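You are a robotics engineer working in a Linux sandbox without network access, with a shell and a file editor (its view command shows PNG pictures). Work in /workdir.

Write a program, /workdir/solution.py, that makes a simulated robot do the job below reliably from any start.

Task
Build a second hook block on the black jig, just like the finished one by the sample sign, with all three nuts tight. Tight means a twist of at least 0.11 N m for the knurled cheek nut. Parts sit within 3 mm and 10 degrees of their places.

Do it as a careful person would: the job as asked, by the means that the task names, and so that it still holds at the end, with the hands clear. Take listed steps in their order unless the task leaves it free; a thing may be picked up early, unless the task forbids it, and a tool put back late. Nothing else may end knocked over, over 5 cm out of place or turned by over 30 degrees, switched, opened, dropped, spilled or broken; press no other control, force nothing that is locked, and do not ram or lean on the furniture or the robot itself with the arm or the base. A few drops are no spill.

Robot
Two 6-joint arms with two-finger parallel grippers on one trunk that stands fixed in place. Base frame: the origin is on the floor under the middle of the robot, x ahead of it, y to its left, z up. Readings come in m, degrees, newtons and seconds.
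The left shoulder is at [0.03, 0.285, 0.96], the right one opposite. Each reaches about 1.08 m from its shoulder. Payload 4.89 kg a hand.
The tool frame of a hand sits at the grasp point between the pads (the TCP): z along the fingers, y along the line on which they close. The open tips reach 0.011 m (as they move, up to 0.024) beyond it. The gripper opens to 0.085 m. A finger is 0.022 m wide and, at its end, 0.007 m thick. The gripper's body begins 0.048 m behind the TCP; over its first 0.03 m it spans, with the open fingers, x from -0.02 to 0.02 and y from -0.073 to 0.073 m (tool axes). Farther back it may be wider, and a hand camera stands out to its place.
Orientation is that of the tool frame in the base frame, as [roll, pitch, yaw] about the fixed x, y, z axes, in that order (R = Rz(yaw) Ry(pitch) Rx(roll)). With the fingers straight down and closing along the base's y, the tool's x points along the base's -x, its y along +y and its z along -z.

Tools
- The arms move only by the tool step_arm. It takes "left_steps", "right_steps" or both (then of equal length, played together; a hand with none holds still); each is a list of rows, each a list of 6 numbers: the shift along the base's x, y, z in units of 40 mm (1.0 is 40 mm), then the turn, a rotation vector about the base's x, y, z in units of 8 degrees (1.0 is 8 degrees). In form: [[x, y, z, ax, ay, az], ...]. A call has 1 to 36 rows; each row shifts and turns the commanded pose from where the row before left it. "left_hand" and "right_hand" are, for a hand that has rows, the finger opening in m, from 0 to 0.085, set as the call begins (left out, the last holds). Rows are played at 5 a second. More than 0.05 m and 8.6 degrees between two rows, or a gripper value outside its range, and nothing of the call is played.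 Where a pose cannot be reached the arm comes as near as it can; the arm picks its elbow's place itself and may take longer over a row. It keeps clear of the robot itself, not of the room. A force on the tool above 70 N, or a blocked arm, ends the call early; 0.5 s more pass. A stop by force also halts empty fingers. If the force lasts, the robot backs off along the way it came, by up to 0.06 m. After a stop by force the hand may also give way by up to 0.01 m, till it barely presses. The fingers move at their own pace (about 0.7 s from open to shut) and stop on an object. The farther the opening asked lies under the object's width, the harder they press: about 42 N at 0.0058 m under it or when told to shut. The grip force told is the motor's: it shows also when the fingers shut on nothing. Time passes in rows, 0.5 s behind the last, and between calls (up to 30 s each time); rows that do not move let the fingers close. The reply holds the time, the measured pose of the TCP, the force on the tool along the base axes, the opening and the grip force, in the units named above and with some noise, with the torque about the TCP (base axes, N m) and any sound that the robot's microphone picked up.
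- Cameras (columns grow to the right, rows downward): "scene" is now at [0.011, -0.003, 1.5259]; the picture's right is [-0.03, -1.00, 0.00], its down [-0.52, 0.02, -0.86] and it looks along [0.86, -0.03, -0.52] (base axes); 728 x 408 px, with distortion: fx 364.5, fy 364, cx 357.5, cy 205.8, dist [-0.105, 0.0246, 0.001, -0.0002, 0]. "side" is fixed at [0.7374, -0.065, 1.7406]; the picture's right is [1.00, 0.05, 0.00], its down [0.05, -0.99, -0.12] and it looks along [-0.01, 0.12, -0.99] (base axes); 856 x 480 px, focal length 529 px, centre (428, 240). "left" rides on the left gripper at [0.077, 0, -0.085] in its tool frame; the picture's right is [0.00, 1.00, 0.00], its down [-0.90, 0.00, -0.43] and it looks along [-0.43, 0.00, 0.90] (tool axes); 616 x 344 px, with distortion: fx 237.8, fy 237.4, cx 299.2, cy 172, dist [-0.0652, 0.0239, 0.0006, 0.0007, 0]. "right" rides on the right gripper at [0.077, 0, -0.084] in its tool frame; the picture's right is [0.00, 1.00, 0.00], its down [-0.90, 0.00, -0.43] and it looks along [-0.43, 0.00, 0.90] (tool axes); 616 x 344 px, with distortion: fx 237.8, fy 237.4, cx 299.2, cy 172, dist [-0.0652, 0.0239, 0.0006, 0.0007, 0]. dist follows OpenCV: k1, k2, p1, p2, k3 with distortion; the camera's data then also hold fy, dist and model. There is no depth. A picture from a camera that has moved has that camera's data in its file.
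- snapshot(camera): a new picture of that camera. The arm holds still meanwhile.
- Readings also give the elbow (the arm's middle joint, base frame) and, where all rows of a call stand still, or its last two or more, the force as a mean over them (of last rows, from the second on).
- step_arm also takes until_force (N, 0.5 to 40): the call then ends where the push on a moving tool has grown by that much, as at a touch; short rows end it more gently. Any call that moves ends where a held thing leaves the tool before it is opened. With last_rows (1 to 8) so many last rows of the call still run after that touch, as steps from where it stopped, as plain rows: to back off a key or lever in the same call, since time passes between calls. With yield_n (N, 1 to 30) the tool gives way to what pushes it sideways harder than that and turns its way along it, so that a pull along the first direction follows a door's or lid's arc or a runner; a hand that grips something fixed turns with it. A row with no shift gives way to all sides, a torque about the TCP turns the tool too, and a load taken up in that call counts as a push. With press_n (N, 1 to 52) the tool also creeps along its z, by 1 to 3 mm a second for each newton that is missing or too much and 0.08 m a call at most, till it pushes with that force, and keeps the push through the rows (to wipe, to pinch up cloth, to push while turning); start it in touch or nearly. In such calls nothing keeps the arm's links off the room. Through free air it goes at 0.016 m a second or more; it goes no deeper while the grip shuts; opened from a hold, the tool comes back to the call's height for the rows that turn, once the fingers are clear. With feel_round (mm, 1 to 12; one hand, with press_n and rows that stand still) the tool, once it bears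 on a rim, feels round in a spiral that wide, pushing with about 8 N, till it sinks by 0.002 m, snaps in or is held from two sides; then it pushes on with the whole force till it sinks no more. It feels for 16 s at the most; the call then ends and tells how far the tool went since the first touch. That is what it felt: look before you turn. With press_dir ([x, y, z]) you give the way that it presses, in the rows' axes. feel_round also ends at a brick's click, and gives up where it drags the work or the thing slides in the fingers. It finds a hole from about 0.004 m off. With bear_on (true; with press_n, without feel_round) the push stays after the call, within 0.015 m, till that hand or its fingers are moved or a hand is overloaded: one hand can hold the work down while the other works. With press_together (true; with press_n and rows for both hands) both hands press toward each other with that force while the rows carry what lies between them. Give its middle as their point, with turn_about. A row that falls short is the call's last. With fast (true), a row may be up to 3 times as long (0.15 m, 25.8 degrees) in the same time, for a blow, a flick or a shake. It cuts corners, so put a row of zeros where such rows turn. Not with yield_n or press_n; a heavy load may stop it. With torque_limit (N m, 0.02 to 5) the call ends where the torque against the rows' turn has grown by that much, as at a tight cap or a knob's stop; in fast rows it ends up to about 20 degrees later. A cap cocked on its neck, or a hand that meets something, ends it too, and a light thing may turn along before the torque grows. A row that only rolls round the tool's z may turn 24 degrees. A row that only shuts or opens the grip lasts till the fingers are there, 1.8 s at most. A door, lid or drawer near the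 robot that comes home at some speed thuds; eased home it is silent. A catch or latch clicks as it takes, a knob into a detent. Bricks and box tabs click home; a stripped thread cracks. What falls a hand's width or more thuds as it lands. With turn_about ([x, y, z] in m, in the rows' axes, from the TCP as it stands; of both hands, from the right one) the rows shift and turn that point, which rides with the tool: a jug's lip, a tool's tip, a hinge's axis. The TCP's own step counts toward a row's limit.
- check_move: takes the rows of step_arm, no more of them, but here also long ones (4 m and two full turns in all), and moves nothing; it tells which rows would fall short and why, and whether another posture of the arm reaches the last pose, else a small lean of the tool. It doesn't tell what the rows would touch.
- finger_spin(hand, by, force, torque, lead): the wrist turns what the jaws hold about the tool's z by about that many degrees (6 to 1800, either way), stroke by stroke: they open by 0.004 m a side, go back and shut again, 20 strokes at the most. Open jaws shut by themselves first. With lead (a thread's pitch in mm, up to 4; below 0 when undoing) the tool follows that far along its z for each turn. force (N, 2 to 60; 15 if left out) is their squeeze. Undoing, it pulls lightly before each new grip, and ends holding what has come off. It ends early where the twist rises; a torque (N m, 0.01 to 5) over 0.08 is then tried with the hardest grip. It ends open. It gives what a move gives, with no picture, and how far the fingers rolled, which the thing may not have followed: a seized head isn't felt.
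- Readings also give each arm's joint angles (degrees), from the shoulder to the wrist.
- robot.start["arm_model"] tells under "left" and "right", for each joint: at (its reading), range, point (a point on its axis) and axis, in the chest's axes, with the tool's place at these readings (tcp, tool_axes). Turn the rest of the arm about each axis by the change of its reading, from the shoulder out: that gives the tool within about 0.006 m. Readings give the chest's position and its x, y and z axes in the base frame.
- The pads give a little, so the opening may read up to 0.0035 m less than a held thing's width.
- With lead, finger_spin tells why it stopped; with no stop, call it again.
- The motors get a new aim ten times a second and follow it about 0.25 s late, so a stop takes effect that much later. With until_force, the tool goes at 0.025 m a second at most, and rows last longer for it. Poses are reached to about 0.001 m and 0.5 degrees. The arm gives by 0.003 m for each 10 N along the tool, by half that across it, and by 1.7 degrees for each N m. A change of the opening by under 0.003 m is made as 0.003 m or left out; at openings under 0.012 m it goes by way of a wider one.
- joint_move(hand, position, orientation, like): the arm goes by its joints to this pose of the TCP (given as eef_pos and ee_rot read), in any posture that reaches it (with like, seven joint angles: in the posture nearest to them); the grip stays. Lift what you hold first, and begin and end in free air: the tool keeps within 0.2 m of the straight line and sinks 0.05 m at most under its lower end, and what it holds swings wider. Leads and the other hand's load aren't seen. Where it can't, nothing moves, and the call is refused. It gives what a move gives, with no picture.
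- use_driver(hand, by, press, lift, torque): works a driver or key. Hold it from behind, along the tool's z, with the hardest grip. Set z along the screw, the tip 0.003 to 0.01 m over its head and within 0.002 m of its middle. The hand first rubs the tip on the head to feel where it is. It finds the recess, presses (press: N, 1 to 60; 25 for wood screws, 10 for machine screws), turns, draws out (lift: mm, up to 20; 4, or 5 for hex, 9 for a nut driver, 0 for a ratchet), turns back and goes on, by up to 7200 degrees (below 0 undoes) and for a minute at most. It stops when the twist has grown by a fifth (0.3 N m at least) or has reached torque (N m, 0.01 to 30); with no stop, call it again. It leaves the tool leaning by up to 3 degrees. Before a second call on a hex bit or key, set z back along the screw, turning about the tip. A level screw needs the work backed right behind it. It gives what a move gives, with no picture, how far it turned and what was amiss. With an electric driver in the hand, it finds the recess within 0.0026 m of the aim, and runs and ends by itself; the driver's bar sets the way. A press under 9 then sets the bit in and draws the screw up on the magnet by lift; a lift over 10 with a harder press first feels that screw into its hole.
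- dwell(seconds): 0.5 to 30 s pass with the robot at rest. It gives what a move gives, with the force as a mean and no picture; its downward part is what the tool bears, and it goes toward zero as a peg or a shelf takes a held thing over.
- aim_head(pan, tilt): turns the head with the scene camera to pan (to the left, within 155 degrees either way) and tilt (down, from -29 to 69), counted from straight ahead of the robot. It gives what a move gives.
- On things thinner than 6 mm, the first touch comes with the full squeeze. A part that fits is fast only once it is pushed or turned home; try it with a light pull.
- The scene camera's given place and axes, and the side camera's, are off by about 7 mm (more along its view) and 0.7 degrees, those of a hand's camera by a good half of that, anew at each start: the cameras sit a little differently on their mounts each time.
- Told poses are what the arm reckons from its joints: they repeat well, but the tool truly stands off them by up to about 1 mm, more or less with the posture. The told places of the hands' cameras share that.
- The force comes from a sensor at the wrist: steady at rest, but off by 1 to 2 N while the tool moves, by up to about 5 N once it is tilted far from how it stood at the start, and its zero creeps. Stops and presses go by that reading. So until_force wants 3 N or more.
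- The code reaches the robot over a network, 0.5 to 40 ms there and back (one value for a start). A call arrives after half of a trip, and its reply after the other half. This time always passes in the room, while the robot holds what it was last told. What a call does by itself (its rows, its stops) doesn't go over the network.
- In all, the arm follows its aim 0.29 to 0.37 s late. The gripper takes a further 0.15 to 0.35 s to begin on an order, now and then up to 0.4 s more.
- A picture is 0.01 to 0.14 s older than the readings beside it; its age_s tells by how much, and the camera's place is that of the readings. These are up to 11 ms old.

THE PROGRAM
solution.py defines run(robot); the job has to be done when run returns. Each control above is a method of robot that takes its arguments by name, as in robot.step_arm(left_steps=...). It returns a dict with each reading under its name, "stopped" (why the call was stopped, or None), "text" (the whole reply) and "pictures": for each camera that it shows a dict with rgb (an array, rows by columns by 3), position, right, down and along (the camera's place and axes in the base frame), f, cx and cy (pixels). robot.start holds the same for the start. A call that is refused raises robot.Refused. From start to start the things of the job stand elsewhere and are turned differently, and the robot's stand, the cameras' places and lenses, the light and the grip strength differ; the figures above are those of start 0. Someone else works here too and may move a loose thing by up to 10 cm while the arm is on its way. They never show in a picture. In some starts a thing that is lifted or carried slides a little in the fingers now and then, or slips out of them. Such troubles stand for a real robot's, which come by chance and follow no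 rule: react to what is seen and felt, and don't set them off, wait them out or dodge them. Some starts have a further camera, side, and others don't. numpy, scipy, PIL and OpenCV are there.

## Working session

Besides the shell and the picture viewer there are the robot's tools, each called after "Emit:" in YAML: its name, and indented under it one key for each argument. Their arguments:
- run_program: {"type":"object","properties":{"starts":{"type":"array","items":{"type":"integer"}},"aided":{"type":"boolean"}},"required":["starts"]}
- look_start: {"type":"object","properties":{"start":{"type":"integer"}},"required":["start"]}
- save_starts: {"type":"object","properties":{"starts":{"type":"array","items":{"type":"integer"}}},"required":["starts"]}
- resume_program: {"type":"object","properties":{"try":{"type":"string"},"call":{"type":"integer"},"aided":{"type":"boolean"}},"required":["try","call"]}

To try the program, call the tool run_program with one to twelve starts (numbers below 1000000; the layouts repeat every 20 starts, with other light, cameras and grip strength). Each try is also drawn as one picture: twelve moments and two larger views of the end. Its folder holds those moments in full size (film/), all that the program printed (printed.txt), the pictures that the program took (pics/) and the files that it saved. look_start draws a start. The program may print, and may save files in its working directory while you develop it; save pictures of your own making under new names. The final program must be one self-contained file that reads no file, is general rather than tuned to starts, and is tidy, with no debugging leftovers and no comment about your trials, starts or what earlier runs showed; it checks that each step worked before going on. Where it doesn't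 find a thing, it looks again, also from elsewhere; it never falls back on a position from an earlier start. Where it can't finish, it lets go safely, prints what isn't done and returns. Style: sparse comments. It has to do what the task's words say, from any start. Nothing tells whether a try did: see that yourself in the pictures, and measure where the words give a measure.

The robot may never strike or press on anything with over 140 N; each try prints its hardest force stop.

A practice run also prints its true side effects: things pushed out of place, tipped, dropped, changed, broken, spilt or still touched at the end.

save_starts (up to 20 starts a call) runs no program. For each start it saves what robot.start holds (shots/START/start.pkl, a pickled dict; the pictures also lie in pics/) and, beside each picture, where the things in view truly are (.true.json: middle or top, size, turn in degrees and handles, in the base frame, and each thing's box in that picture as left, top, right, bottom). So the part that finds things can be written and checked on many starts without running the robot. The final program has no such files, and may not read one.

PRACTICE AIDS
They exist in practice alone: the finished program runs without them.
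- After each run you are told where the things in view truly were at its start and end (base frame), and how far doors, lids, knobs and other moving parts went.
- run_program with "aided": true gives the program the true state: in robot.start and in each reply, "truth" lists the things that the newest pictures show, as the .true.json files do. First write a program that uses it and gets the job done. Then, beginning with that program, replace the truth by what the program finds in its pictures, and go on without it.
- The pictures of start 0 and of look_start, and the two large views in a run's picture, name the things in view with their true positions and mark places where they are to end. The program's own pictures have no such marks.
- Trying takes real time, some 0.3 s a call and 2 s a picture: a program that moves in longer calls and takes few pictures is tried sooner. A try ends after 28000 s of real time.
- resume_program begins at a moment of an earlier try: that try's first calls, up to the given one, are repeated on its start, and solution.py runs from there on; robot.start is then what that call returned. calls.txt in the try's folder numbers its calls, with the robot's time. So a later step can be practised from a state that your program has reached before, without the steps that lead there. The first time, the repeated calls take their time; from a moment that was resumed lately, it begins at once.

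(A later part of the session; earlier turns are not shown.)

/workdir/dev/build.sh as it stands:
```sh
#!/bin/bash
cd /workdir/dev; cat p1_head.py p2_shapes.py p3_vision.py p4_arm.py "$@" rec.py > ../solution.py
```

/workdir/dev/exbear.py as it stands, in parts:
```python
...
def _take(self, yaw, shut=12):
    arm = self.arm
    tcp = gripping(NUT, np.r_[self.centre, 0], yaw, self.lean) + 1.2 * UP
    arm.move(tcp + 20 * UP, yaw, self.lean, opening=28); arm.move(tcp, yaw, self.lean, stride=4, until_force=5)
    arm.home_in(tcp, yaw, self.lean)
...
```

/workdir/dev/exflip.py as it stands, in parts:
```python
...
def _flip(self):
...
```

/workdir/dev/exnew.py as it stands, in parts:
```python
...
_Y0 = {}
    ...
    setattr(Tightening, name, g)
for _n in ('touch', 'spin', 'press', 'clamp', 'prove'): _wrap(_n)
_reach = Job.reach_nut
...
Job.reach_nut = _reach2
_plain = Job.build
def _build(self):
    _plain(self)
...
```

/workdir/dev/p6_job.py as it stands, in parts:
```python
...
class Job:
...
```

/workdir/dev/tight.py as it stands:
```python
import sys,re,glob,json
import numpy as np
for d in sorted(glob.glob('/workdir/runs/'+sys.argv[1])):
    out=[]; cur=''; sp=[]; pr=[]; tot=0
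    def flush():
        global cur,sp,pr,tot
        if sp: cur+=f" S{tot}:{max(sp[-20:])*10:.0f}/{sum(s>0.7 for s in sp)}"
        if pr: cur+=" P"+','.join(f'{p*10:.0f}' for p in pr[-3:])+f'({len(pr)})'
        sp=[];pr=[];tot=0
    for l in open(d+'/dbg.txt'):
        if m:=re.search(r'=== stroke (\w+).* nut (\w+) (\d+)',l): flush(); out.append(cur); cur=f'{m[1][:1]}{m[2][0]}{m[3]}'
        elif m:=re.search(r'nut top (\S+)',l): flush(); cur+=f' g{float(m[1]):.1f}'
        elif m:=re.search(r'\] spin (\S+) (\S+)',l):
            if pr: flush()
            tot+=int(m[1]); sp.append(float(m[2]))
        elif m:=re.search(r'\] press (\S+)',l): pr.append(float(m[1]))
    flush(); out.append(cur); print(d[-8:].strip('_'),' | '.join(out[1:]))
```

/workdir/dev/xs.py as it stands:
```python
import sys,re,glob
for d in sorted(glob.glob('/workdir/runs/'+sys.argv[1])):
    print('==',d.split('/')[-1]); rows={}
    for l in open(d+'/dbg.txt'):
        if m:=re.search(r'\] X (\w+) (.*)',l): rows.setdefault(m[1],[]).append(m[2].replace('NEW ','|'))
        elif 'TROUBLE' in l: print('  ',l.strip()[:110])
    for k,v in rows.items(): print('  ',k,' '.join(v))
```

```bash
cd /workdir/dev; sed -i "s/for _n in ('touch', 'spin', 'press', 'clamp', 'prove')/for _n in ('touch', 'spin', 'clamp', 'prove')/" exnew.py
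python3 - <<'E'
s=open('/workdir/dev/exnew.py').read()
s=s.replace("""_plain = Job.build
""","""_take = Job.take_off
def _take2(self, seat, work):
    _Y0.pop(work.name, None); _take(self, seat, work)
Job.take_off = _take2
_straight = Job.straighten_hook
def _straight2(self, slack):
    if not _Y0.get('flip') and (self.jig[1] > 90 or self.jig[0] > 900):
        _Y0['flip'] = 1; _flip(self)
    _straight(self, slack)
Job.straighten_hook = _straight2
_plain = Job.build
""")
open('/workdir/dev/exnew.py','w').write(s)
E
./build.sh p5_plan.py p6_job.py exflip.py exnew.py; cd ..; python3 -c "import solution"; sed -n '/^class Tightening/,/^class Job/p' dev/p6_job.py | grep -v dbg
```

```text
class Tightening:
    """A hand's work on the nut whose seat is at centre."""

    def __init__(self, stroke, centre):
        self.arm, self.lean, self.first, self.last = stroke
        self.centre, self.radius = centre, overhang(self.lean)
        self.yaws, self.idle = np.linspace(self.last, self.first, 3), []

    def on_top(self, yaw):
        height = NUT_HEIGHT + finger_drop(12, self.lean)
        return self.centre + height * UP + corner_offset(self.lean) * heading(yaw)

    def round_it(self, yaw):
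        return gripping(NUT, np.r_[self.centre, 0], yaw, self.lean) + 1.2 * UP

    def tare(self):
        """Reads the wrist's torque in free air along the stroke."""
        for yaw in self.yaws:
            self.arm.move(self.on_top(yaw) + 13 * UP, yaw, self.lean, stride=20, opening=12)
            self.idle.append(self.arm.twist(self.centre, 5))

    def twist(self):
        idle = np.interp(self.arm.yaw, self.yaws, self.idle)
        twist = self.arm.twist(self.centre) - idle
        return self.arm.twist(self.centre, 3) - idle if twist > TIGHT else twist

    def touch(self):
        """Sets the finger tips on the nut; gives its height over its seat."""
        arm, tcp = self.arm, self.on_top(self.first) + 9 * UP
        arm.move(tcp + 4 * UP, self.first, self.lean, stride=20, opening=12)
        arm.move(tcp, self.first, self.lean, stride=4, until_force=5)
        arm.home_in(tcp, self.first, self.lean)
        arm.sink(14, 4, 1)
        return arm.lowest - self.centre[2] - NUT_HEIGHT

    def enclose(self):
        """Brings the open fingers down round the nut, at the start of the stroke."""
        arm, tcp = self.arm, self.round_it(self.first)
        arm.move(tcp + 20 * UP, self.first, self.lean, opening=NUT.width + 8)
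        arm.move(tcp, self.first, self.lean, stride=4, until_force=5)
        arm.home_in(tcp, self.first, self.lean)

    def grip(self):
        self.arm.jaws(NUT.width - 8)
        if not self.arm.holds(NUT):
            raise Trouble("the nut is not between the fingers")

    def spin(self, gap):
        """Runs the nut down between the fingers till they slip on it; gives the twist reached."""
        arm, felt = self.arm, [0.0]
        free = 360 * max(gap - SEATED, 0) / PITCH

        def turning():
            return felt[-1] < FIRM and sum(twist > SNUG for twist in felt) < 20 and free > -1200

        self.enclose()
        while turning():
            arm.orbit(self.first - arm.yaw, self.radius)
            arm.home_in(self.round_it(self.first), self.first, self.lean)
            self.grip()
            while turning() and arm.yaw > self.last + 4:
                step = min(max(free, 5 if max(felt[-3:]) > SNUG else 12), arm.yaw - self.last)
                arm.orbit(-step, self.radius)
                free -= step
                felt.append(self.twist())
            arm.jaws(NUT.width + 8)
        arm.move(arm.tcp + 20 * UP)
        return max(felt[-20:])

    def clamp(self):
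        """Turns the nut on a little while the finger tips beside it press the cheek down."""
        arm = self.arm
        way = -UP - 0.2 * heading(bearing(self.centre - arm.foot))  # a pressing hand gives outward
        way = (way / np.linalg.norm(way)).tolist()
        self.enclose()
        arm.sink(5, 3, 1)
        self.grip()
        with suppress(Slipped):
            arm.orbit(-35, self.radius, press_n=40, press_dir=way)
            arm.play([STILL] * 5, press_n=15, press_dir=way)
        with suppress(Slipped):
            arm.jaws(NUT.width + 8)
        arm.lift_off(self.on_top(self.first)[2] + 3)

    def prove(self):
        """Tries the nut in a plain grip with as much twist as that allows; gives the twist if it stands it, else 0."""
        arm = self.arm
        self.enclose()
        for _ in range(2):
            self.grip()
            twist = float(np.clip(arm.reading("grip_force") / 200, TIGHT, 0.13))
            stood = arm.orbit(-18, self.radius, 3, torque_limit=twist)
            arm.jaws(NUT.width + 8)
            if stood:
                return twist
        return 0.0


class Job:
```

Emit:
run_program:
  starts: [101,121,204,206,213,236,262,111,207]
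  aided: true

```text
start 101: the program ran to its end; ended at 2430 s after 1384 calls; force stops 0; side effects: none; picture: runs/047_start101/film.png
truly, at the start (base frame, m): small cream sheave middle [0.802, 0.266, 0.772], turned 156.0 degrees; large teal sheave middle [0.942, 0.249, 0.772], turned -145.0 degrees; hook spacer middle [0.764, 0.067, 0.764], turned 101.0 degrees; red hook middle [0.768, 0.201, 0.764], turned 91.0 degrees; hook spacer middle [0.882, 0.147, 0.764], turned -32.0 degrees; front cheek middle [0.848, 0.024, 0.77], turned -82.0 degrees; knurled cheek nut middle [0.778, -0.071, 0.765], turned -93.0 degrees; knurled cheek nut middle [0.864, -0.112, 0.765], turned 128.0 degrees; knurled cheek nut middle [0.816, -0.309, 0.765], turned -43.0 degrees; cheek rest middle [0.849, 0.02, 0.764], turned -82.0 degrees; pinned back cheek middle [0.93, -0.016, 0.793], turned -90.0 degrees; iron assembly jig middle [0.93, -0.016, 0.769], turned -90.0 degrees
truly, at the end (base frame, m): small cream sheave middle [0.931, 0.032, 0.788], turned 125.0 degrees; large teal sheave middle [0.931, -0.014, 0.788], turned -176.0 degrees; hook spacer middle [0.93, -0.068, 0.78], turned 84.0 degrees; red hook middle [0.93, -0.089, 0.788], turned -89.0 degrees; hook spacer middle [0.93, -0.068, 0.796], turned -53.0 degrees; front cheek middle [0.931, -0.016, 0.801], turned -90.0 degrees; knurled cheek nut middle [0.93, -0.068, 0.807], turned 138.0 degrees; knurled cheek nut middle [0.931, -0.014, 0.807], turned 113.0 degrees; knurled cheek nut middle [0.931, 0.032, 0.807], turned -135.0 degrees
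truly, parts that move: zero button slides from 0 (shut) to 3 (open) mm: -0 at the start, -0 to -0 on the way, -0 at the end; tachometer spindle turns from 0 (shut) to 360 (open) degrees: -0 at the start, -0 to -0 on the way, -0 at the end; tachometer pointer turns from 0 (shut) to 270 (open) degrees: 0 at the start, 0 to 0 on the way, 0 at the end; kitchen scale tare button slides from 0 (shut) to 2 (open) mm: -0 at the start, -0 to -0 on the way, -0 at the end; outer terminal nut turns from 0 (shut) to 360 (open) degrees: -0 at the start, -0 to -0 on the way, -0 at the end; smooth black clockwork motor winding square turns from 0 (shut) to -360 (open) degrees: 0 at the start, 0 to 0 on the way, 0 at the end; smooth black clockwork motor drive shaft turns from 0 (shut) to 360 (open) degrees: 0 at the start, 0 to 0 on the way, 0 at the end
Trying again: the wide end nut did not catch the thread
Trying again: a part slipped from the fingers
Trying again: the nut is not gripped well
The hook block is built: hook end nut stands 0.13 N m, wide end nut stands 0.13 N m, middle nut stands 0.13 N m
cpu 127.6

start 121: the program ran to its end; ended at 2229 s after 1213 calls; force stops 0; side effects: none; picture: runs/047_start121/film.png
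truly, at the start (base frame, m): small cream sheave middle [0.802, 0.266, 0.772], turned 156.0 degrees; large teal sheave middle [0.942, 0.249, 0.772], turned -145.0 degrees; hook spacer middle [0.764, 0.067, 0.764], turned 101.0 degrees; red hook middle [0.768, 0.201, 0.764], turned 91.0 degrees; hook spacer middle [0.882, 0.147, 0.764], turned -32.0 degrees; front cheek middle [0.848, 0.024, 0.77], turned -82.0 degrees; knurled cheek nut middle [0.778, -0.071, 0.765], turned -93.0 degrees; knurled cheek nut middle [0.864, -0.112, 0.765], turned 128.0 degrees; knurled cheek nut middle [0.816, -0.309, 0.765], turned -43.0 degrees; finished hook block middle [0.905, -0.259, 0.779], turned -90.0 degrees
truly, at the end (base frame, m): small cream sheave middle [0.931, 0.031, 0.788], turned 123.0 degrees; large teal sheave middle [0.931, -0.015, 0.788], turned -176.0 degrees; hook spacer middle [0.93, -0.069, 0.78], turned 81.0 degrees; red hook middle [0.929, -0.09, 0.788], turned -93.0 degrees; hook spacer middle [0.93, -0.069, 0.796], turned -61.0 degrees; front cheek middle [0.931, -0.017, 0.801], turned -91.0 degrees; knurled cheek nut middle [0.93, -0.069, 0.807], turned 135.0 degrees; knurled cheek nut middle [0.931, 0.031, 0.807], turned 73.0 degrees; knurled cheek nut middle [0.931, -0.015, 0.807], turned -135.0 degrees
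truly, parts that move: zero button slides from 0 (shut) to 3 (open) mm: -0 at the start, -0 to -0 on the way, -0 at the end; tachometer spindle turns from 0 (shut) to 360 (open) degrees: -0 at the start, -0 to -0 on the way, -0 at the end; tachometer pointer turns from 0 (shut) to 270 (open) degrees: 0 at the start, 0 to 0 on the way, 0 at the end; kitchen scale tare button slides from 0 (shut) to 2 (open) mm: -0 at the start, -0 to -0 on the way, -0 at the end; smooth black clockwork motor winding square turns from 0 (shut) to -360 (open) degrees: 0 at the start, 0 to 0 on the way, 0 at the end; smooth black clockwork motor drive shaft turns from 0 (shut) to 360 (open) degrees: 0 at the start, 0 to 0 on the way, 0 at the end
Trying again: the wide end nut did not catch the thread
The hook block is built: hook end nut stands 0.13 N m, wide end nut stands 0.13 N m, middle nut stands 0.12 N m
cpu 75.8

start 204: the program ran to its end; ended at 1962 s after 1182 calls; force stops 0; side effects: none; picture: runs/047_start204/film.png
truly, at the start (base frame, m): small cream sheave middle [0.646, 0.134, 0.772], turned -58.0 degrees; large teal sheave middle [0.811, 0.083, 0.772], turned 150.0 degrees; hook spacer middle [0.769, 0.009, 0.764], turned 123.0 degrees; red hook middle [0.841, 0.189, 0.764], turned -101.0 degrees; hook spacer middle [0.866, 0.132, 0.764], turned 5.0 degrees; front cheek middle [0.63, 0.028, 0.77], turned -134.0 degrees; knurled cheek nut middle [0.542, -0.06, 0.765], turned -112.0 degrees; knurled cheek nut middle [0.437, -0.082, 0.765], turned 133.0 degrees; knurled cheek nut middle [0.393, -0.208, 0.765], turned -141.0 degrees; finished hook block middle [0.492, -0.222, 0.779], turned -135.0 degrees; sample sign middle [0.544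, -0.269, 0.773], turned -135.0 degrees; broken mainspring middle [0.639, -0.254, 0.764], turned -135.0 degrees; zero button middle [0.746, -0.244, 0.783], slid to -0.0 (shut 0.0, open 0.003); kitchen scale tare button middle [0.526, -0.371, 0.779], slid to -0.0 (shut 0.0, open 0.002); pinned back cheek middle [0.682, -0.068, 0.793], turned -135.0 degrees; kitchen scale middle [0.626, -0.392, 0.769], turned -135.0 degrees
truly, at the end (base frame, m): small cream sheave middle [0.716, -0.033, 0.788], turned -42.0 degrees; large teal sheave middle [0.683, -0.065, 0.788], turned -179.0 degrees; hook spacer middle [0.645, -0.104, 0.78], turned 122.0 degrees; red hook middle [0.63, -0.119, 0.788], turned -137.0 degrees; hook spacer middle [0.645, -0.104, 0.796], turned 56.0 degrees; front cheek middle [0.682, -0.067, 0.801], turned -135.0 degrees; knurled cheek nut middle [0.716, -0.033, 0.807], turned 47.0 degrees; knurled cheek nut middle [0.683, -0.065, 0.807], turned -63.0 degrees; knurled cheek nut middle [0.646, -0.104, 0.807], turned -21.0 degrees; kitchen scale tare button middle [0.526, -0.371, 0.779], slid to -0.0 (shut 0.0, open 0.002); sample sign middle [0.544, -0.269, 0.773], turned -135.0 degrees; finished hook block middle [0.492, -0.222, 0.779], turned -135.0 degrees; kitchen scale middle [0.626, -0.392, 0.769], turned -135.0 degrees; broken mainspring middle [0.639, -0.254, 0.764], turned -135.0 degrees; zero button middle [0.746, -0.244, 0.783], slid to -0.0 (shut 0.0, open 0.003); hand tachometer middle [0.763, -0.233, 0.772], turned 33.0 degrees
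truly, parts that move: zero button slides from 0 (shut) to 3 (open) mm: -0 at the start, -0 to -0 on the way, -0 at the end; kitchen scale tare button slides from 0 (shut) to 2 (open) mm: -0 at the start, -0 to -0 on the way, -0 at the end; tachometer spindle turns from 0 (shut) to 360 (open) degrees: -0 at the start, -0 to -0 on the way, -0 at the end; tachometer pointer turns from 0 (shut) to 270 (open) degrees: 0 at the start, 0 to 0 on the way, 0 at the end
Trying again: a part slipped from the fingers
The hook block is built: hook end nut stands 0.11 N m, wide end nut stands 0.11 N m, middle nut stands 0.11 N m
cpu 76.4

start 206: the program ran to its end; ended at 1747 s after 1066 calls; force stops 0; side effects: none; picture: runs/047_start206/film.png
truly, at the start (base frame, m): small cream sheave middle [0.877, 0.018, 0.772], turned -78.0 degrees; large teal sheave middle [0.9, 0.103, 0.772], turned -102.0 degrees; hook spacer middle [0.633, -0.228, 0.764], turned -106.0 degrees; red hook middle [0.775, 0.104, 0.764], turned 60.0 degrees; hook spacer middle [0.853, 0.149, 0.764], turned 142.0 degrees; front cheek middle [0.66, 0.017, 0.77], turned -124.0 degrees; knurled cheek nut middle [0.628, -0.1, 0.765], turned -114.0 degrees; knurled cheek nut middle [0.531, -0.16, 0.765], turned -141.0 degrees; knurled cheek nut middle [0.459, -0.146, 0.765], turned 5.0 degrees; kitchen scale tare button middle [0.562, -0.406, 0.779], slid to -0.0 (shut 0.0, open 0.002); finished hook block middle [0.528, -0.257, 0.779], turned -135.0 degrees; sample sign middle [0.58, -0.304, 0.773], turned -135.0 degrees; kitchen scale middle [0.661, -0.428, 0.769], turned -135.0 degrees; broken mainspring middle [0.674, -0.289, 0.764], turned -135.0 degrees; cheek rest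 middle [0.658, 0.014, 0.764], turned -124.0 degrees; zero button middle [0.782, -0.279, 0.783], slid to -0.0 (shut 0.0, open 0.003)
truly, at the end (base frame, m): small cream sheave middle [0.751, -0.07, 0.788], turned -58.0 degrees; large teal sheave middle [0.718, -0.102, 0.788], turned -87.0 degrees; hook spacer middle [0.68, -0.141, 0.78], turned -108.0 degrees; red hook middle [0.665, -0.156, 0.788], turned -135.0 degrees; hook spacer middle [0.68, -0.141, 0.796], turned -175.0 degrees; front cheek middle [0.717, -0.104, 0.801], turned -135.0 degrees; knurled cheek nut middle [0.751, -0.07, 0.807], turned -100.0 degrees; knurled cheek nut middle [0.718, -0.102, 0.807], turned -145.0 degrees; knurled cheek nut middle [0.68, -0.141, 0.807], turned 34.0 degrees; kitchen scale tare button middle [0.562, -0.406, 0.779], slid to -0.0 (shut 0.0, open 0.002); finished hook block middle [0.528, -0.257, 0.779], turned -135.0 degrees; sample sign middle [0.58, -0.304, 0.773], turned -135.0 degrees; kitchen scale middle [0.661, -0.428, 0.769], turned -135.0 degrees; broken mainspring middle [0.674, -0.289, 0.764], turned -135.0 degrees; zero button middle [0.782, -0.279, 0.783], slid to -0.0 (shut 0.0, open 0.003)
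truly, parts that move: kitchen scale tare button slides from 0 (shut) to 2 (open) mm: -0 at the start, -0 to -0 on the way, -0 at the end; zero button slides from 0 (shut) to 3 (open) mm: -0 at the start, -0 to -0 on the way, -0 at the end; tachometer spindle turns from 0 (shut) to 360 (open) degrees: -0 at the start, -0 to -0 on the way, -0 at the end; tachometer pointer turns from 0 (shut) to 270 (open) degrees: 0 at the start, 0 to 0 on the way, 0 at the end
Trying again: a part slipped from the fingers
The hook block is built: hook end nut stands 0.13 N m, wide end nut stands 0.13 N m, middle nut stands 0.13 N m
cpu 69.1

start 213: the program ran to its end; ended at 1898 s after 1116 calls; force stops 0; side effects: none; picture: runs/047_start213/film.png
truly, at the start (base frame, m): small cream sheave middle [0.853, 0.217, 0.772], turned -10.0 degrees; large teal sheave middle [0.807, 0.295, 0.772], turned -26.0 degrees; hook spacer middle [0.715, 0.191, 0.764], turned -117.0 degrees; red hook middle [0.67, 0.399, 0.764], turned -44.0 degrees; hook spacer middle [0.755, 0.159, 0.764], turned 13.0 degrees; front cheek middle [0.743, 0.048, 0.77], turned -93.0 degrees; knurled cheek nut middle [0.684, 0.118, 0.765], turned -36.0 degrees; knurled cheek nut middle [0.751, -0.05, 0.765], turned 12.0 degrees; knurled cheek nut middle [0.689, -0.175, 0.765], turned 96.0 degrees; finished hook block middle [0.805, -0.159, 0.779], turned -90.0 degrees; cheek rest middle [0.743, 0.044, 0.764], turned -93.0 degrees
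truly, at the end (base frame, m): small cream sheave middle [0.831, 0.131, 0.788], turned -40.0 degrees; large teal sheave middle [0.831, 0.085, 0.788], turned -87.0 degrees; hook spacer middle [0.831, 0.032, 0.78], turned -118.0 degrees; red hook middle [0.831, 0.01, 0.788], turned -89.0 degrees; hook spacer middle [0.831, 0.031, 0.796], turned -61.0 degrees; front cheek middle [0.831, 0.083, 0.801], turned -90.0 degrees; knurled cheek nut middle [0.831, 0.031, 0.807], turned -173.0 degrees; knurled cheek nut middle [0.831, 0.131, 0.808], turned 13.0 degrees; knurled cheek nut middle [0.831, 0.085, 0.808], turned 114.0 degrees
truly, parts that move: zero button slides from 0 (shut) to 3 (open) mm: -0 at the start, -0 to -0 on the way, -0 at the end; tachometer spindle turns from 0 (shut) to 360 (open) degrees: -0 at the start, -0 to -0 on the way, -0 at the end; tachometer pointer turns from 0 (shut) to 270 (open) degrees: 0 at the start, 0 to 0 on the way, 0 at the end; kitchen scale tare button slides from 0 (shut) to 2 (open) mm: -0 at the start, -0 to -0 on the way, -0 at the end; electric motor reversing lever turns from 0 (shut) to 28 (open) degrees: 0 at the start, 0 to 0 on the way, 0 at the end
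Trying again: the cream sheave has been moved
The hook block is built: hook end nut stands 0.12 N m, wide end nut stands 0.12 N m, middle nut stands 0.12 N m
cpu 76.2

start 236: the program ran to its end; ended at 2033 s after 1245 calls; force stops 0; side effects: none; picture: runs/047_start236/film.png
truly, at the start (base frame, m): small cream sheave middle [0.88, 0.007, 0.772], turned 48.0 degrees; large teal sheave middle [0.95, 0.09, 0.772], turned -82.0 degrees; hook spacer middle [0.626, -0.043, 0.764], turned -3.0 degrees; red hook middle [0.828, 0.188, 0.764], turned 51.0 degrees; hook spacer middle [0.832, 0.1, 0.764], turned 176.0 degrees; front cheek middle [0.69, 0.03, 0.77], turned -119.0 degrees; knurled cheek nut middle [0.612, -0.1, 0.765], turned 54.0 degrees; knurled cheek nut middle [0.579, -0.07, 0.765], turned -146.0 degrees; knurled cheek nut middle [0.523, -0.132, 0.765], turned -35.0 degrees; cheek rest middle [0.688, 0.026, 0.764], turned -119.0 degrees; kitchen scale tare button middle [0.597, -0.37, 0.779], slid to -0.0 (shut 0.0, open 0.002); sample sign middle [0.615, -0.269, 0.773], turned -135.0 degrees; kitchen scale middle [0.697, -0.392, 0.769], turned -135.0 degrees; finished hook block middle [0.563, -0.222, 0.779], turned -135.0 degrees; broken mainspring middle [0.709, -0.254, 0.764], turned -135.0 degrees; pinned back cheek middle [0.752, -0.068, 0.793], turned -135.0 degrees
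truly, at the end (base frame, m): small cream sheave middle [0.785, -0.033, 0.788], turned 63.0 degrees; large teal sheave middle [0.753, -0.066, 0.788], turned -51.0 degrees; hook spacer middle [0.716, -0.105, 0.78], turned 3.0 degrees; red hook middle [0.701, -0.121, 0.788], turned -135.0 degrees; hook spacer middle [0.715, -0.106, 0.796], turned -136.0 degrees; front cheek middle [0.753, -0.068, 0.801], turned -134.0 degrees; knurled cheek nut middle [0.753, -0.067, 0.807], turned -143.0 degrees; knurled cheek nut middle [0.785, -0.034, 0.807], turned 33.0 degrees; knurled cheek nut middle [0.716, -0.105, 0.807], turned 117.0 degrees; kitchen scale tare button middle [0.597, -0.37, 0.779], slid to -0.0 (shut 0.0, open 0.002); finished hook block middle [0.563, -0.222, 0.779], turned -135.0 degrees; sample sign middle [0.615, -0.269, 0.773], turned -135.0 degrees; kitchen scale middle [0.697, -0.392, 0.769], turned -135.0 degrees; broken mainspring middle [0.709, -0.254, 0.764], turned -135.0 degrees
truly, parts that move: kitchen scale tare button slides from 0 (shut) to 2 (open) mm: -0 at the start, -0 to -0 on the way, -0 at the end; zero button slides from 0 (shut) to 3 (open) mm: -0 at the start, -0 to -0 on the way, -0 at the end; tachometer spindle turns from 0 (shut) to 360 (open) degrees: -0 at the start, -0 to -0 on the way, -0 at the end; tachometer pointer turns from 0 (shut) to 270 (open) degrees: 0 at the start, 0 to 0 on the way, 0 at the end; smooth black clockwork motor winding square turns from 0 (shut) to -360 (open) degrees: 0 at the start, 0 to 0 on the way, 0 at the end
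Trying again: the middle nut does not go onto its pin
The hook block is built: hook end nut stands 0.11 N m, wide end nut stands 0.11 N m, middle nut stands 0.11 N m
cpu 71.4

start 262: the program ran to its end; ended at 1495 s after 835 calls; force stops 0; side effects: none; picture: runs/047_start262/film.png
truly, at the start (base frame, m): small cream sheave middle [0.864, 0.047, 0.772], turned -130.0 degrees; large teal sheave middle [0.93, 0.08, 0.772], turned -91.0 degrees; hook spacer middle [0.95, 0.184, 0.764], turned 36.0 degrees; red hook middle [0.873, 0.143, 0.764], turned -19.0 degrees; hook spacer middle [0.94, 0.24, 0.764], turned -100.0 degrees; front cheek middle [0.743, 0.079, 0.77], turned -114.0 degrees; knurled cheek nut middle [0.646, -0.015, 0.765], turned 73.0 degrees; knurled cheek nut middle [0.676, -0.151, 0.765], turned -152.0 degrees; knurled cheek nut middle [0.55, -0.063, 0.765], turned -163.0 degrees; finished hook block middle [0.563, -0.222, 0.779], turned -135.0 degrees; sample sign middle [0.615, -0.269, 0.773], turned -135.0 degrees; kitchen scale tare button middle [0.597, -0.37, 0.779], slid to -0.0 (shut 0.0, open 0.002); broken mainspring middle [0.709, -0.254, 0.764], turned -135.0 degrees; kitchen scale middle [0.697, -0.392, 0.769], turned -135.0 degrees; zero button middle [0.817, -0.244, 0.783], slid to -0.0 (shut 0.0, open 0.003); pinned back cheek middle [0.752, -0.068, 0.793], turned -135.0 degrees
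truly, at the end (base frame, m): small cream sheave middle [0.786, -0.034, 0.788], turned -114.0 degrees; large teal sheave middle [0.754, -0.067, 0.788], turned -60.0 degrees; hook spacer middle [0.716, -0.106, 0.796], turned 79.0 degrees; red hook middle [0.702, -0.12, 0.788], turned -135.0 degrees; hook spacer middle [0.716, -0.106, 0.78], turned -85.0 degrees; front cheek middle [0.753, -0.069, 0.801], turned -134.0 degrees; knurled cheek nut middle [0.786, -0.034, 0.807], turned -46.0 degrees; knurled cheek nut middle [0.754, -0.067, 0.807], turned 54.0 degrees; knurled cheek nut middle [0.716, -0.106, 0.807], turned 87.0 degrees; kitchen scale tare button middle [0.597, -0.37, 0.779], slid to -0.0 (shut 0.0, open 0.002); finished hook block middle [0.563, -0.222, 0.779], turned -135.0 degrees; sample sign middle [0.615, -0.269, 0.773], turned -135.0 degrees; kitchen scale middle [0.697, -0.392, 0.769], turned -135.0 degrees; broken mainspring middle [0.709, -0.254, 0.764], turned -135.0 degrees
truly, parts that move: kitchen scale tare button slides from 0 (shut) to 2 (open) mm: -0 at the start, -0 to -0 on the way, -0 at the end; zero button slides from 0 (shut) to 3 (open) mm: -0 at the start, -0 to -0 on the way, -0 at the end; tachometer spindle turns from 0 (shut) to 360 (open) degrees: -0 at the start, -0 to -0 on the way, -0 at the end; tachometer pointer turns from 0 (shut) to 270 (open) degrees: 0 at the start, 0 to 0 on the way, 0 at the end; smooth black clockwork motor winding square turns from 0 (shut) to -360 (open) degrees: 0 at the start, 0 to 0 on the way, 0 at the end
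The hook block is built: hook end nut stands 0.13 N m, wide end nut stands 0.13 N m, middle nut stands 0.13 N m
cpu 56.5

start 111: the program ran to its end; ended at 1628 s after 944 calls; force stops 0; side effects: none; picture: runs/047_start111/film.png
truly, at the start (base frame, m): small cream sheave middle [0.636, 0.174, 0.772], turned 120.0 degrees; large teal sheave middle [0.781, 0.098, 0.772], turned 2.0 degrees; hook spacer middle [0.601, 0.04, 0.764], turned 40.0 degrees; red hook middle [0.746, 0.253, 0.764], turned -15.0 degrees; hook spacer middle [0.895, 0.229, 0.764], turned 80.0 degrees; front cheek middle [0.688, 0.135, 0.77], turned -130.0 degrees; knurled cheek nut middle [0.571, 0.076, 0.765], turned 142.0 degrees; knurled cheek nut middle [0.492, -0.009, 0.765], turned 48.0 degrees; knurled cheek nut middle [0.529, 0.097, 0.765], turned 137.0 degrees; finished hook block middle [0.492, -0.151, 0.779], turned -135.0 degrees; sample sign middle [0.544, -0.198, 0.773], turned -135.0 degrees; kitchen scale tare button middle [0.526, -0.3, 0.779], slid to -0.0 (shut 0.0, open 0.002); broken mainspring middle [0.639, -0.183, 0.764], turned -135.0 degrees; kitchen scale middle [0.626, -0.322, 0.769], turned -135.0 degrees; zero button middle [0.746, -0.174, 0.783], slid to -0.0 (shut 0.0, open 0.003); pinned back cheek middle [0.682, 0.003, 0.793], turned -135.0 degrees
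truly, at the end (base frame, m): small cream sheave middle [0.715, 0.037, 0.788], turned 121.0 degrees; large teal sheave middle [0.683, 0.004, 0.788], turned 32.0 degrees; hook spacer middle [0.646, -0.034, 0.78], turned 41.0 degrees; red hook middle [0.631, -0.05, 0.788], turned -134.0 degrees; hook spacer middle [0.646, -0.034, 0.796], turned 125.0 degrees; front cheek middle [0.682, 0.003, 0.801], turned -134.0 degrees; knurled cheek nut middle [0.715, 0.037, 0.808], turned 158.0 degrees; knurled cheek nut middle [0.645, -0.035, 0.807], turned -81.0 degrees; knurled cheek nut middle [0.683, 0.004, 0.808], turned 148.0 degrees; kitchen scale tare button middle [0.526, -0.3, 0.779], slid to -0.0 (shut 0.0, open 0.002); kitchen scale middle [0.626, -0.322, 0.769], turned -135.0 degrees; sample sign middle [0.544, -0.198, 0.773], turned -135.0 degrees; finished hook block middle [0.492, -0.151, 0.779], turned -135.0 degrees; broken mainspring middle [0.639, -0.183, 0.764], turned -135.0 degrees; cheek rest middle [0.686, 0.132, 0.764], turned -130.0 degrees; zero button middle [0.746, -0.174, 0.783], slid to -0.0 (shut 0.0, open 0.003)
truly, parts that move: kitchen scale tare button slides from 0 (shut) to 2 (open) mm: -0 at the start, -0 to -0 on the way, -0 at the end; zero button slides from 0 (shut) to 3 (open) mm: -0 at the start, -0 to -0 on the way, -0 at the end; tachometer spindle turns from 0 (shut) to 360 (open) degrees: -0 at the start, -0 to -0 on the way, -0 at the end; tachometer pointer turns from 0 (shut) to 270 (open) degrees: 0 at the start, 0 to 0 on the way, 0 at the end; smooth black clockwork motor winding square turns from 0 (shut) to -360 (open) degrees: 0 at the start, 0 to 0 on the way, 0 at the end; electric motor reversing lever turns from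 0 (shut) to 28 (open) degrees: 0 at the start, 0 to 0 on the way, 0 at the end
The hook block is built: hook end nut stands 0.13 N m, wide end nut stands 0.13 N m, middle nut stands 0.12 N m
cpu 59.0

start 207: the program ran to its end; ended at 1744 s after 951 calls; force stops 0; side effects: none; picture: runs/047_start207/film.png
truly, at the start (base frame, m): small cream sheave middle [0.87, 0.385, 0.772], turned 70.0 degrees; large teal sheave middle [0.847, 0.224, 0.772], turned 28.0 degrees; hook spacer middle [0.883, 0.325, 0.764], turned -146.0 degrees; red hook middle [0.734, 0.299, 0.764], turned 140.0 degrees; hook spacer middle [0.828, 0.308, 0.764], turned -156.0 degrees; front cheek middle [0.638, 0.234, 0.77], turned -131.0 degrees; knurled cheek nut middle [0.638, 0.152, 0.765], turned -165.0 degrees; knurled cheek nut middle [0.589, 0.078, 0.765], turned -81.0 degrees; knurled cheek nut middle [0.408, -0.031, 0.765], turned 170.0 degrees; finished hook block middle [0.528, -0.045, 0.779], turned -135.0 degrees; sample sign middle [0.58, -0.092, 0.773], turned -135.0 degrees; broken mainspring middle [0.674, -0.077, 0.764], turned -135.0 degrees; cheek rest middle [0.635, 0.231, 0.764], turned -131.0 degrees; kitchen scale tare button middle [0.561, -0.194, 0.779], slid to -0.0 (shut 0.0, open 0.002); pinned back cheek middle [0.717, 0.109, 0.793], turned -135.0 degrees; zero button middle [0.782, -0.067, 0.783], slid to -0.0 (shut 0.0, open 0.003)
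truly, at the end (base frame, m): small cream sheave middle [0.751, 0.143, 0.788], turned 71.0 degrees; large teal sheave middle [0.719, 0.111, 0.788], turned 44.0 degrees; hook spacer middle [0.681, 0.071, 0.78], turned -152.0 degrees; red hook middle [0.668, 0.055, 0.788], turned -130.0 degrees; hook spacer middle [0.681, 0.072, 0.796], turned -125.0 degrees; front cheek middle [0.718, 0.109, 0.801], turned -134.0 degrees; knurled cheek nut middle [0.751, 0.144, 0.807], turned -76.0 degrees; knurled cheek nut middle [0.682, 0.072, 0.807], turned -179.0 degrees; knurled cheek nut middle [0.719, 0.111, 0.807], turned 51.0 degrees; kitchen scale tare button middle [0.561, -0.194, 0.779], slid to -0.0 (shut 0.0, open 0.002); cheek rest middle [0.635, 0.231, 0.764], turned -131.0 degrees; kitchen scale middle [0.661, -0.216, 0.769], turned -135.0 degrees; sample sign middle [0.58, -0.092, 0.773], turned -135.0 degrees; finished hook block middle [0.528, -0.045, 0.779], turned -135.0 degrees
truly, parts that move: kitchen scale tare button slides from 0 (shut) to 2 (open) mm: -0 at the start, -0 to -0 on the way, -0 at the end; zero button slides from 0 (shut) to 3 (open) mm: -0 at the start, -0 to -0 on the way, -0 at the end; tachometer spindle turns from 0 (shut) to 360 (open) degrees: -0 at the start, -0 to -0 on the way, -0 at the end; tachometer pointer turns from 0 (shut) to 270 (open) degrees: 0 at the start, 0 to 0 on the way, 0 at the end; smooth black clockwork motor winding square turns from 0 (shut) to -360 (open) degrees: 0 at the start, 0 to 0 on the way, 0 at the end; electric motor reversing lever turns from 0 (shut) to 28 (open) degrees: 0 at the start, 0 to 0 on the way, 0 at the end; smooth black motor brake lever turns from 0 (shut) to -22 (open) degrees: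 0 at the start, 0 to 0 on the way, 0 at the end
Trying again: the cream sheave has been moved
Trying again: a part slipped from the fingers
Trying again: a part slipped from the fingers
The hook block is built: hook end nut stands 0.13 N m, wide end nut stands 0.13 N m, middle nut stands 0.13 N m
cpu 102.7
```

```bash
cd /workdir; cp solution.py dev/old/dev047.py; cp dev/old/final_a.py solution.py; python3 dev/xs.py '047*' | cut -c1-600
```

```text
== 047_start101
   [551] !!! TROUBLE the wide end nut did not catch the thread [766.9, 46.5, 848.2] 28.7
   [584] !!! TROUBLE a part slipped from the fingers [769.2, 49.2, 849.8] 7.6
   [841] !!! TROUBLE the nut is not gripped well [836.6, 11.6, 790.4] 2.0
   way left 225 [769.65, 113.89, 759.79, 0.0]
   wheel [([2.0, -5.0, -0.0], 90)] [([7.0, -1.0, -5.0], 180)] [([2.0, -6.0, -0.0], 90)] [([6.0, -0.0, -5.0], 0)] [([5.0, 0.0, -5.0], 0)]
   flipped [([-8.0, -6.0, 5.0], 180)]
   hook |r15 T4.44>0/03 S0.16>127/02 g0.1 |r15 g0.1 S0.17>131/02 g0.0 |r15 Pro0.13>130/02 |r15 UNDO 39N 8+@131 11+@131 13+@130 16+@130
   wide |l20 T-0.06>0/02 |l20 T5.12>0/02 S0.17>120/02 g0.0 |l20 g0.0 S0.17>125/02 g0.1 |l20 Pro0.13>124/02 |l20 UNDO 38N 8+@125 11+@125 13+@124 16+@122
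   midd |r20 T5.05>0/02 S0.18>123/02 g-0.0 |r20 g0.1 S0.16>124/02 g-0.0 |r20 Pro0.13>123/02 |r20 UNDO 39N 8+@122 11+@120 13+@118 16-@106
== 047_start111
   hook |l0 T4.63>0/03 S0.11>33/00 g-0.1 C>63/00 C>89/00 C>116/00 C>131/00 |l0 g-0.3 S0.19>131/00 g-0.3 |l0 Pro0.13>130/00 |l0 UNDO 22N 8+@130 11+@130 13+@130 16-@129
   wide |l0 T5.45>0/00 S0.17>0/00 g0.7 |l0 g0.6 S0.17>0/00 g0.7 |l0 Pro0.13>0/00 |l0 UNDO 25N 8+@-2 11+@-4 13+@-7 16-@-18
   midd |l0 T5.23>0/00 S0.18>0/00 g0.7 |l0 g0.6 S0.16>0/00 g0.6 |l0 Pro0.12>-1/00 |l0 UNDO 25N 8+@-1 11+@0 13+@-2 16-@-12
== 047_start121
   [541] !!! TROUBLE the wide end nut did not catch the thread [767.6, 45.2, 849.7] 28.8
   way left 225 [768.51, 111.75, 760.19, 0.0]
   wheel [([2.0, 0.0, -1.0], 90)] [([5.0, -1.0, -6.0], 180)] [([2.0, -4.0, -1.0], 90)] [([6.0, 2.0, -6.0], 0)]
   flipped [([-6.0, -5.0, 5.0], 180)]
   hook |r15 T4.41>0/03 S0.19>127/02 g0.3 |r15 g0.3 S0.18>132/02 g0.1 |r15 Pro0.13>131/02 |r15 UNDO 36N 8+@132 11+@132 13+@132 16+@132
   wide |l20 T0.07>0/02 |l20 T5.08>0/02 S0.18>122/02 g0.1 |l20 g0.1 S0.17>122/02 g-0.0 |l20 Pro0.13>120/02 |l20 UNDO 36N 8+@122 11+@122 13+@121 16+@121
   midd |r20 T5.36>0/02 S0.16>117/02 g0.2 |r20 g-0.0 S0.19>124/02 g0.1 |r20 Pro0.12>123/02 |r20 UNDO 35N 8+@124 11+@122 13+@119 16-@107
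== 047_start204
   [123] !!! TROUBLE a part slipped from the fingers [843.8, 208.7, 837.6] 10.4
   hook |r0 T4.66>0/03 S0.14>121/02 g0.7 C>153/02 C>173/02 C>197/02 C>205/02 |r0 g0.3 S0.14>204/02 g0.5 C>218/02 C>234/02 C>240/02 C>242/02 |r0 Pro0.11>241/02 |r0 UNDO 18N 8+@241 11+@241 13+@241 16-@240
   wide |l0 T5.52>0/02 S0.15>114/02 g0.7 C>136/02 C>153/02 C>172/02 C>181/02 |l0 g0.4 S0.13>181/02 g0.5 C>189/02 C>195/02 C>199/02 C>202/02 |l0 Pro0.11>202/02 |l0 UNDO 18N 8+@202 11+@202 13-@201 16+@201
   midd |l0 T5.60>0/02 S0.10>121/02 g0.6 C>157/02 C>185/02 C>197/02 C>198/02 |l0 g0.6 S0.16>198/02 g0.2 |l0 Pro0.11>197/02 |l0 UNDO 18N 8+@197 11+@197 13+@196 16+@197
== 047_start206
   [364] !!! TROUBLE a part slipped from the fingers [629.7, -99.4, 847.0] 10.9
   hook |r0 T4.47>0/32 S0.17>129/02 g0.2 |r0 g0.3 S0.17>21/00 g-0.3 |r0 Pro0.13>20/00 |r0 UNDO 26N 8-@7 11-@-5 13-@-17 16-@-29
   wide |l0 T5.42>0/02 S0.17>126/02 g0.5 |l0 g0.1 S0.18>14/00 g-0.1 |l0 Pro0.13>13/00 |l0 UNDO 26N 8+@14 11+@13 13-@1 16-@-11
   midd |r0 T5.35>0/02 S0.13>125/02 g0.3 C>157/02 C>192/02 C>223/02 C>248/01 |r0 g-0.1 S0.18>22/00 g-0.4 |r0 Pro0.13>20/00 |r0 UNDO 26N 8+@22 11+@22 13+@21 16+@20
== 047_start207
   [56] !!! TROUBLE the cream sheave has been moved [870.3, 384.9, 789.3] 44.8
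   [266] !!! TROUBLE a part slipped from the fingers [588.5, 79.3, 845.5] 8.0
   [462] !!! TROUBLE a part slipped from the fingers [539.9, 61.1, 848.1] 11.6
   way left 150 [470.22, 28.74, 759.16, 0.0]
   wheel [([2.0, 3.0, 1.0], 90)] [([8.0, -2.0, -4.0], 180)]
   flipped [([-8.0, 7.0, 6.0], 180)]
   hook |l0 T4.68>0/22 S0.17>121/02 g0.6 |l0 g0.4 S0.17>126/02 g0.4 |l0 Pro0.13>126/02 |l0 UNDO 39N 8+@123 11+@121 13+@119 16-@107
   wide |l0 T0.30>0/02 |l0 T5.52>0/02 S0.18>121/02 g0.3 |l0 g0.3 S0.19>131/02 g0.4 |l0 Pro0.13>128/02 |l0 UNDO 39N 8+@128 11+@126 13+@123 16-@111
   midd |l0 T5.52>0/02 S0.18>122/02 g0.5 |l0 g0.3 S0.19>128/02 g0.2 |l0 Pro0.13>127/02 |l0 UNDO 39N 8+@128 11+@128 13+@128 16+@128
== 047_start213
   [57] !!! TROUBLE the cream sheave has been moved [853.4, 216.1, 790.3] 44.8
   hook |l0 T4.80>0/03 S0.11>33/00 g-0.1 C>66/00 C>88/00 C>113/00 C>120/00 |l0 g-0.2 S0.13>119/00 g-0.2 C>130/00 C>132/00 C>134/00 C>138/00 |l0 Pro0.12>138/00 |l0 UNDO 25N 8+@137 11+@137 13-@136 16+@137
   wide |l0 T5.58>0/00 S0.16>0/00 g0.6 C>0/00 C>0/00 C>0/00 C>0/00 |l0 g0.7 S0.17>0/00 g0.7 |l0 Pro0.12>-1/00 |l0 UNDO 25N 8+@-1 11+@-1 13+@-1 16-@-2
   midd |l0 T5.60>0/00 S0.16>0/00 g0.7 C>0/00 C>0/00 C>0/00 C>0/00 |l0 g0.8 S0.19>0/00 g0.6 |l0 Pro0.12>-1/00 |l0 UNDO 25N 8+@-1 11+@-1 13+@-2 16-@-3
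== 047_start236
   [641] !!! TROUBLE the middle nut does not go onto its pin [752.6, -66.9, 839.8] 19.9
   hook |r0 T4.56>0/03 S0.12>121/02 g0.4 C>148/02 C>170/02 C>179/02 C>190/02 |r0 g0.4 S0.12>189/02 g0.1 C>201/02 C>207/02 C>209/02 C>211/02 |r0 Pro0.11>210/02 |r0 UNDO 19N 8+@210 11+@209 13+@209 16-@208
   wide |l0 T5.69>0/02 S0.10>116/02 g0.6 C>146/02 C>158/02 C>167/02 C>182/02 |l0 g0.5 S0.16>183/02 g0.5 |l0 Pro0.11>183/02 |l0 UNDO 18N 8+@181 11+@181 13+@181 16-@181
   midd |l0 T5.61>0/02 S0.11>120/02 g0.5 C>151/02 C>180/02 C>187/02 C>189/02 |l0 g0.3 S0.13>189/02 g0.6 C>194/02 C>197/02 C>197/02 C>198/02 |l0 Pro0.11>198/02 |l0 UNDO 19N 8+@198 11+@197 13+@197 16-@196
== 047_start262
   hook |r0 T4.44>0/13 S0.17>129/02 g0.2 |r0 g0.2 S0.16>129/02 g0.2 |r0 Pro0.13>128/02 |r0 UNDO 36N 8+@127 11+@125 13+@122 16-@110
   wide |l0 T5.64>0/02 S0.16>120/02 g0.5 |l0 g0.6 S0.20>121/02 g0.6 |l0 Pro0.13>121/02 |l0 UNDO 36N 8+@121 11+@121 13+@121 16+@121
   midd |l0 T5.56>0/02 S0.19>122/02 g0.6 |l0 g0.5 S0.19>125/02 g0.5 |l0 Pro0.13>124/02 |l0 UNDO 36N 8+@125 11+@125 13+@124 16+@125
```

```bash
cd /workdir; for s in 206 111 204 236 262; do echo == $s; grep "UNDO" runs/041_start$s/dbg.txt | cut -d']' -f2- | cut -c1-175; done; python3 dev/tight.py '047_start206' | cut -c1-400; awk '/=== stroke hook/{n++} n==2' runs/047_start206/dbg.txt | grep "\] spin" | head -30 | awk '{printf "%s:%s ", $3, $4}'; echo; grep "eased" runs/047*/dbg.txt | awk -F'[][,]' '{print $6, $10}' | sort -n | sed -n '1p;$p'
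```

```text
== 206
 UNDO hook end nut right 0 z 0.807 yaw 99.0 own 0.22 gap 0.55
 UNDO   undo 25N 1:-5 1:-6 1:-6 1:-15 1:-9 2:-7 2:-8 2:-11 2:-14 3:-6 3:-5 3:-12 3:-9 4:-13
 UNDO   redo 26N 2:8 2:9 2:13 2:13 1:17 1:15 1:8 1:10 1:15 1:11 1:10 1:14 0:16 0:12 0:7
 UNDO wide end nut left 0 z 0.808 yaw -134.0 own 0.22 gap 0.23
 UNDO   undo 22N 3:-0 7:0 11:0 15:0 19:1 23:1 27:-0 31:-0 39:2 47:1 55:2 63:0 71:0 79:-0
 UNDO   redo 26N 70:1 60:-1 50:2 44:1 38:1 32:-1 25:2 20:1 14:2 7:1 1:-0 -4:3 -10:2 -16:3 -23:3
 UNDO middle nut right 0 z 0.808 yaw -29.0 own 0.18 gap 0.81
 UNDO   undo 26N 4:1 8:-0 12:-1 16:1 20:1 24:2 28:1 32:-1 40:3 48:-0 56:0 64:-3 72:3 80:1
 UNDO   redo 26N 70:-1 60:2 50:-0 44:1 38:1 32:-1 26:0 20:2 14:0 8:-1 2:-0 -4:2 -10:-1 -16:0 -22:-0
== 111
 UNDO hook end nut left 0 z 0.807 yaw 12.0 own 0.17 gap 0.23
 UNDO   undo 25N 1:-1 1:-4 1:-7 2:-8 1:-7 2:-5 2:-7 2:-10 2:-8 2:1 2:-7 2:-5 2:-6 2:-13
 UNDO   redo 26N 1:7 1:8 1:7 1:8 1:12 1:14 1:5 1:6 1:10 1:13 1:9 1:11 1:14 1:7 1:4
 UNDO wide end nut left 0 z 0.808 yaw 142.0 own 0.16 gap 0.49
 UNDO   undo 22N 1:-10 0:-8 1:-8 1:-13 3:-2 7:-1 11:-0 15:-2 23:-1 31:-1 39:-0 47:-2 55:0 63:-1
 UNDO   redo 25N 53:1 44:-1 33:0 28:-1 22:-1 15:1 10:-1 4:1 -2:1 -8:0 -14:1 -21:2 -26:2 -32:1 -38:2
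 UNDO middle nut left 0 z 0.808 yaw 47.0 own 0.17 gap 0.45
 UNDO   undo 25N 1:-9 1:-6 1:-7 2:-12 6:1 10:0 14:-1 18:-0 26:-0 34:-0 42:0 50:1 58:-1 66:-1
 UNDO   redo 25N 56:2 46:-1 36:0 30:0 24:1 18:0 12:2 6:1 0:-1 -6:-1 -12:0 -18:-0 -24:1 -30:0 -36:1
== 204
 UNDO hook end nut right 0 z 0.807 yaw 1.0 own 0.23 gap 0.54
 UNDO   undo 18N 0:-8 1:-4 1:-4 1:-3 1:-8 1:-10 1:-8 1:-7 1:-4 1:-7 2:-4 2:-7 2:-9 2:-5
 UNDO   redo 18N 1:10 1:7 1:10 1:9 1:7 1:9 0:14 0:9 0:8 0:7 0:10 0:9 0:7 0:12 0:11
 UNDO wide end nut left 0 z 0.808 yaw 139.0 own 0.22 gap 0.52
 UNDO   undo 18N 2:-8 2:-10 2:-8 2:-6 2:-11 5:1 9:0 13:1 21:1 29:-1 37:1 45:-0 53:1 61:-1
 UNDO   redo 18N 51:2 41:1 31:2 25:1 19:3 13:1 7:2 1:1 -5:1 -11:1 -17:3 -23:1 -29:1 -35:2 -41:4
 UNDO middle nut left 0 z 0.807 yaw 115.0 own 0.22 gap 0.26
 UNDO   undo 18N 1:-7 1:-6 1:-5 2:-4 2:-4 2:-6 2:-7 3:-4 3:-4 3:-6 4:-7 4:-3 4:-4 4:-4
 UNDO   redo 18N 2:6 2:5 2:8 2:6 2:4 2:6 1:7 1:6 1:7 1:7 1:9 0:7 0:5 0:7 0:9
== 236
 UNDO hook end nut right 0 z 0.807 yaw -90.0 own 0.14 gap 0.42
 UNDO   undo 19N 1:-6 1:-6 1:-2 1:-4 1:-6 2:-7 1:-8 1:-5 2:1 2:-6 2:-1 2:-6 2:-11 2:-3
 UNDO   redo 18N 1:9 1:5 1:9 0:8 0:6 0:8 0:9 0:8 0:5 0:4 0:9 0:6 0:5 0:9 -1:8
 UNDO wide end nut left 0 z 0.808 yaw -146.0 own 0.22 gap 0.67
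 UNDO   undo 19N 1:-12 3:1 7:-2 11:1 15:0 19:-0 23:-1 27:-1 35:-3 43:1 51:2 59:-0 67:-0 75:-2
 UNDO   redo 21N 65:1 55:0 45:1 39:1 33:2 27:0 21:2 15:1 9:1 3:1 -3:2 -9:2 -15:0 -21:1 -27:1
 UNDO middle nut left 0 z 0.808 yaw -35.0 own 0.24 gap 0.65
 UNDO   undo 19N 1:-0 1:-6 1:-9 1:-7 1:-2 1:-8 1:-5 3:1 11:1 19:-1 27:0 35:-2 44:-1 51:-0
 UNDO   redo 20N 42:-0 32:1 22:2 16:3 10:1 4:2 -2:0 -8:3 -14:3 -20:2 -26:1 -32:2 -38:1 -44:1 -50:0
== 262
 UNDO hook end nut right 0 z 0.807 yaw 141.0 own 0.23 gap -0.16
 UNDO   undo 36N 1:-3 2:-4 3:0 5:-5 6:-7 7:-4 7:-4 8:-4 16:-4 24:-0 32:-2 40:-1 48:-2 57:0
 UNDO   redo 36N 47:2 37:1 27:4 21:4 15:7 14:6 14:7 9:7 5:8 2:8 1:9 0:8 -1:8 -1:22 -1:16
 UNDO wide end nut left 0 z 0.807 yaw -60.0 own 0.23 gap 0.34
 UNDO   undo 36N 2:-7 3:-8 4:-8 5:-4 5:-5 5:-3 6:-5 7:-9 7:-7 8:-6 9:-7 10:-7 10:-4 11:-6
 UNDO   redo 35N 9:10 8:12 8:10 8:8 7:7 7:8 6:10 6:9 5:10 4:12 4:10 4:7 4:7 3:10 2:12
 UNDO middle nut left 0 z 0.807 yaw -55.0 own 0.24 gap 0.14
 UNDO   undo 36N 2:-6 3:-8 6:-8 10:-6 14:-4 18:-4 22:-3 26:-2 34:0 42:-0 50:0 58:-0 66:-0 74:-0
 UNDO   redo 36N 64:2 54:2 44:1 38:3 32:3 26:5 20:5 14:7 10:9 10:5 10:8 6:13 4:12 3:10 3:9
start206 hr0 g4.5 S2005:17/18 g0.2 | wl0 g5.4 S2311:17/8 g0.5 | mr0 g5.3 S2394:13/20 g0.3 | hr0 g0.3 S258:17/7 g-0.3 | wl0 g0.1 S276:18/13 g-0.1 | mr0 g-0.1 S157:18/6 g-0.4 | hr0 | wl0 | mr0 | mr0 | wl0 | hr0
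12:0.07 12:-0.03 12:-0.03 12:0.08 12:-0.12 12:-0.23 12:-0.02 12:-0.12 12:-0.02 12:0.08 12:0.08 12:-0.11 12:0.19 12:0.2 12:0.11 12:0.42 12:0.54 12:0.63 12:0.76 5:0.76 5:0.96 5:0.88 5:0.89 5:0.86 5:1.67 12:0.12 12:0.01 12:-0.19 12:0.0 12:0.1 
 13.0  -1.83
 17.5  -2.67
```

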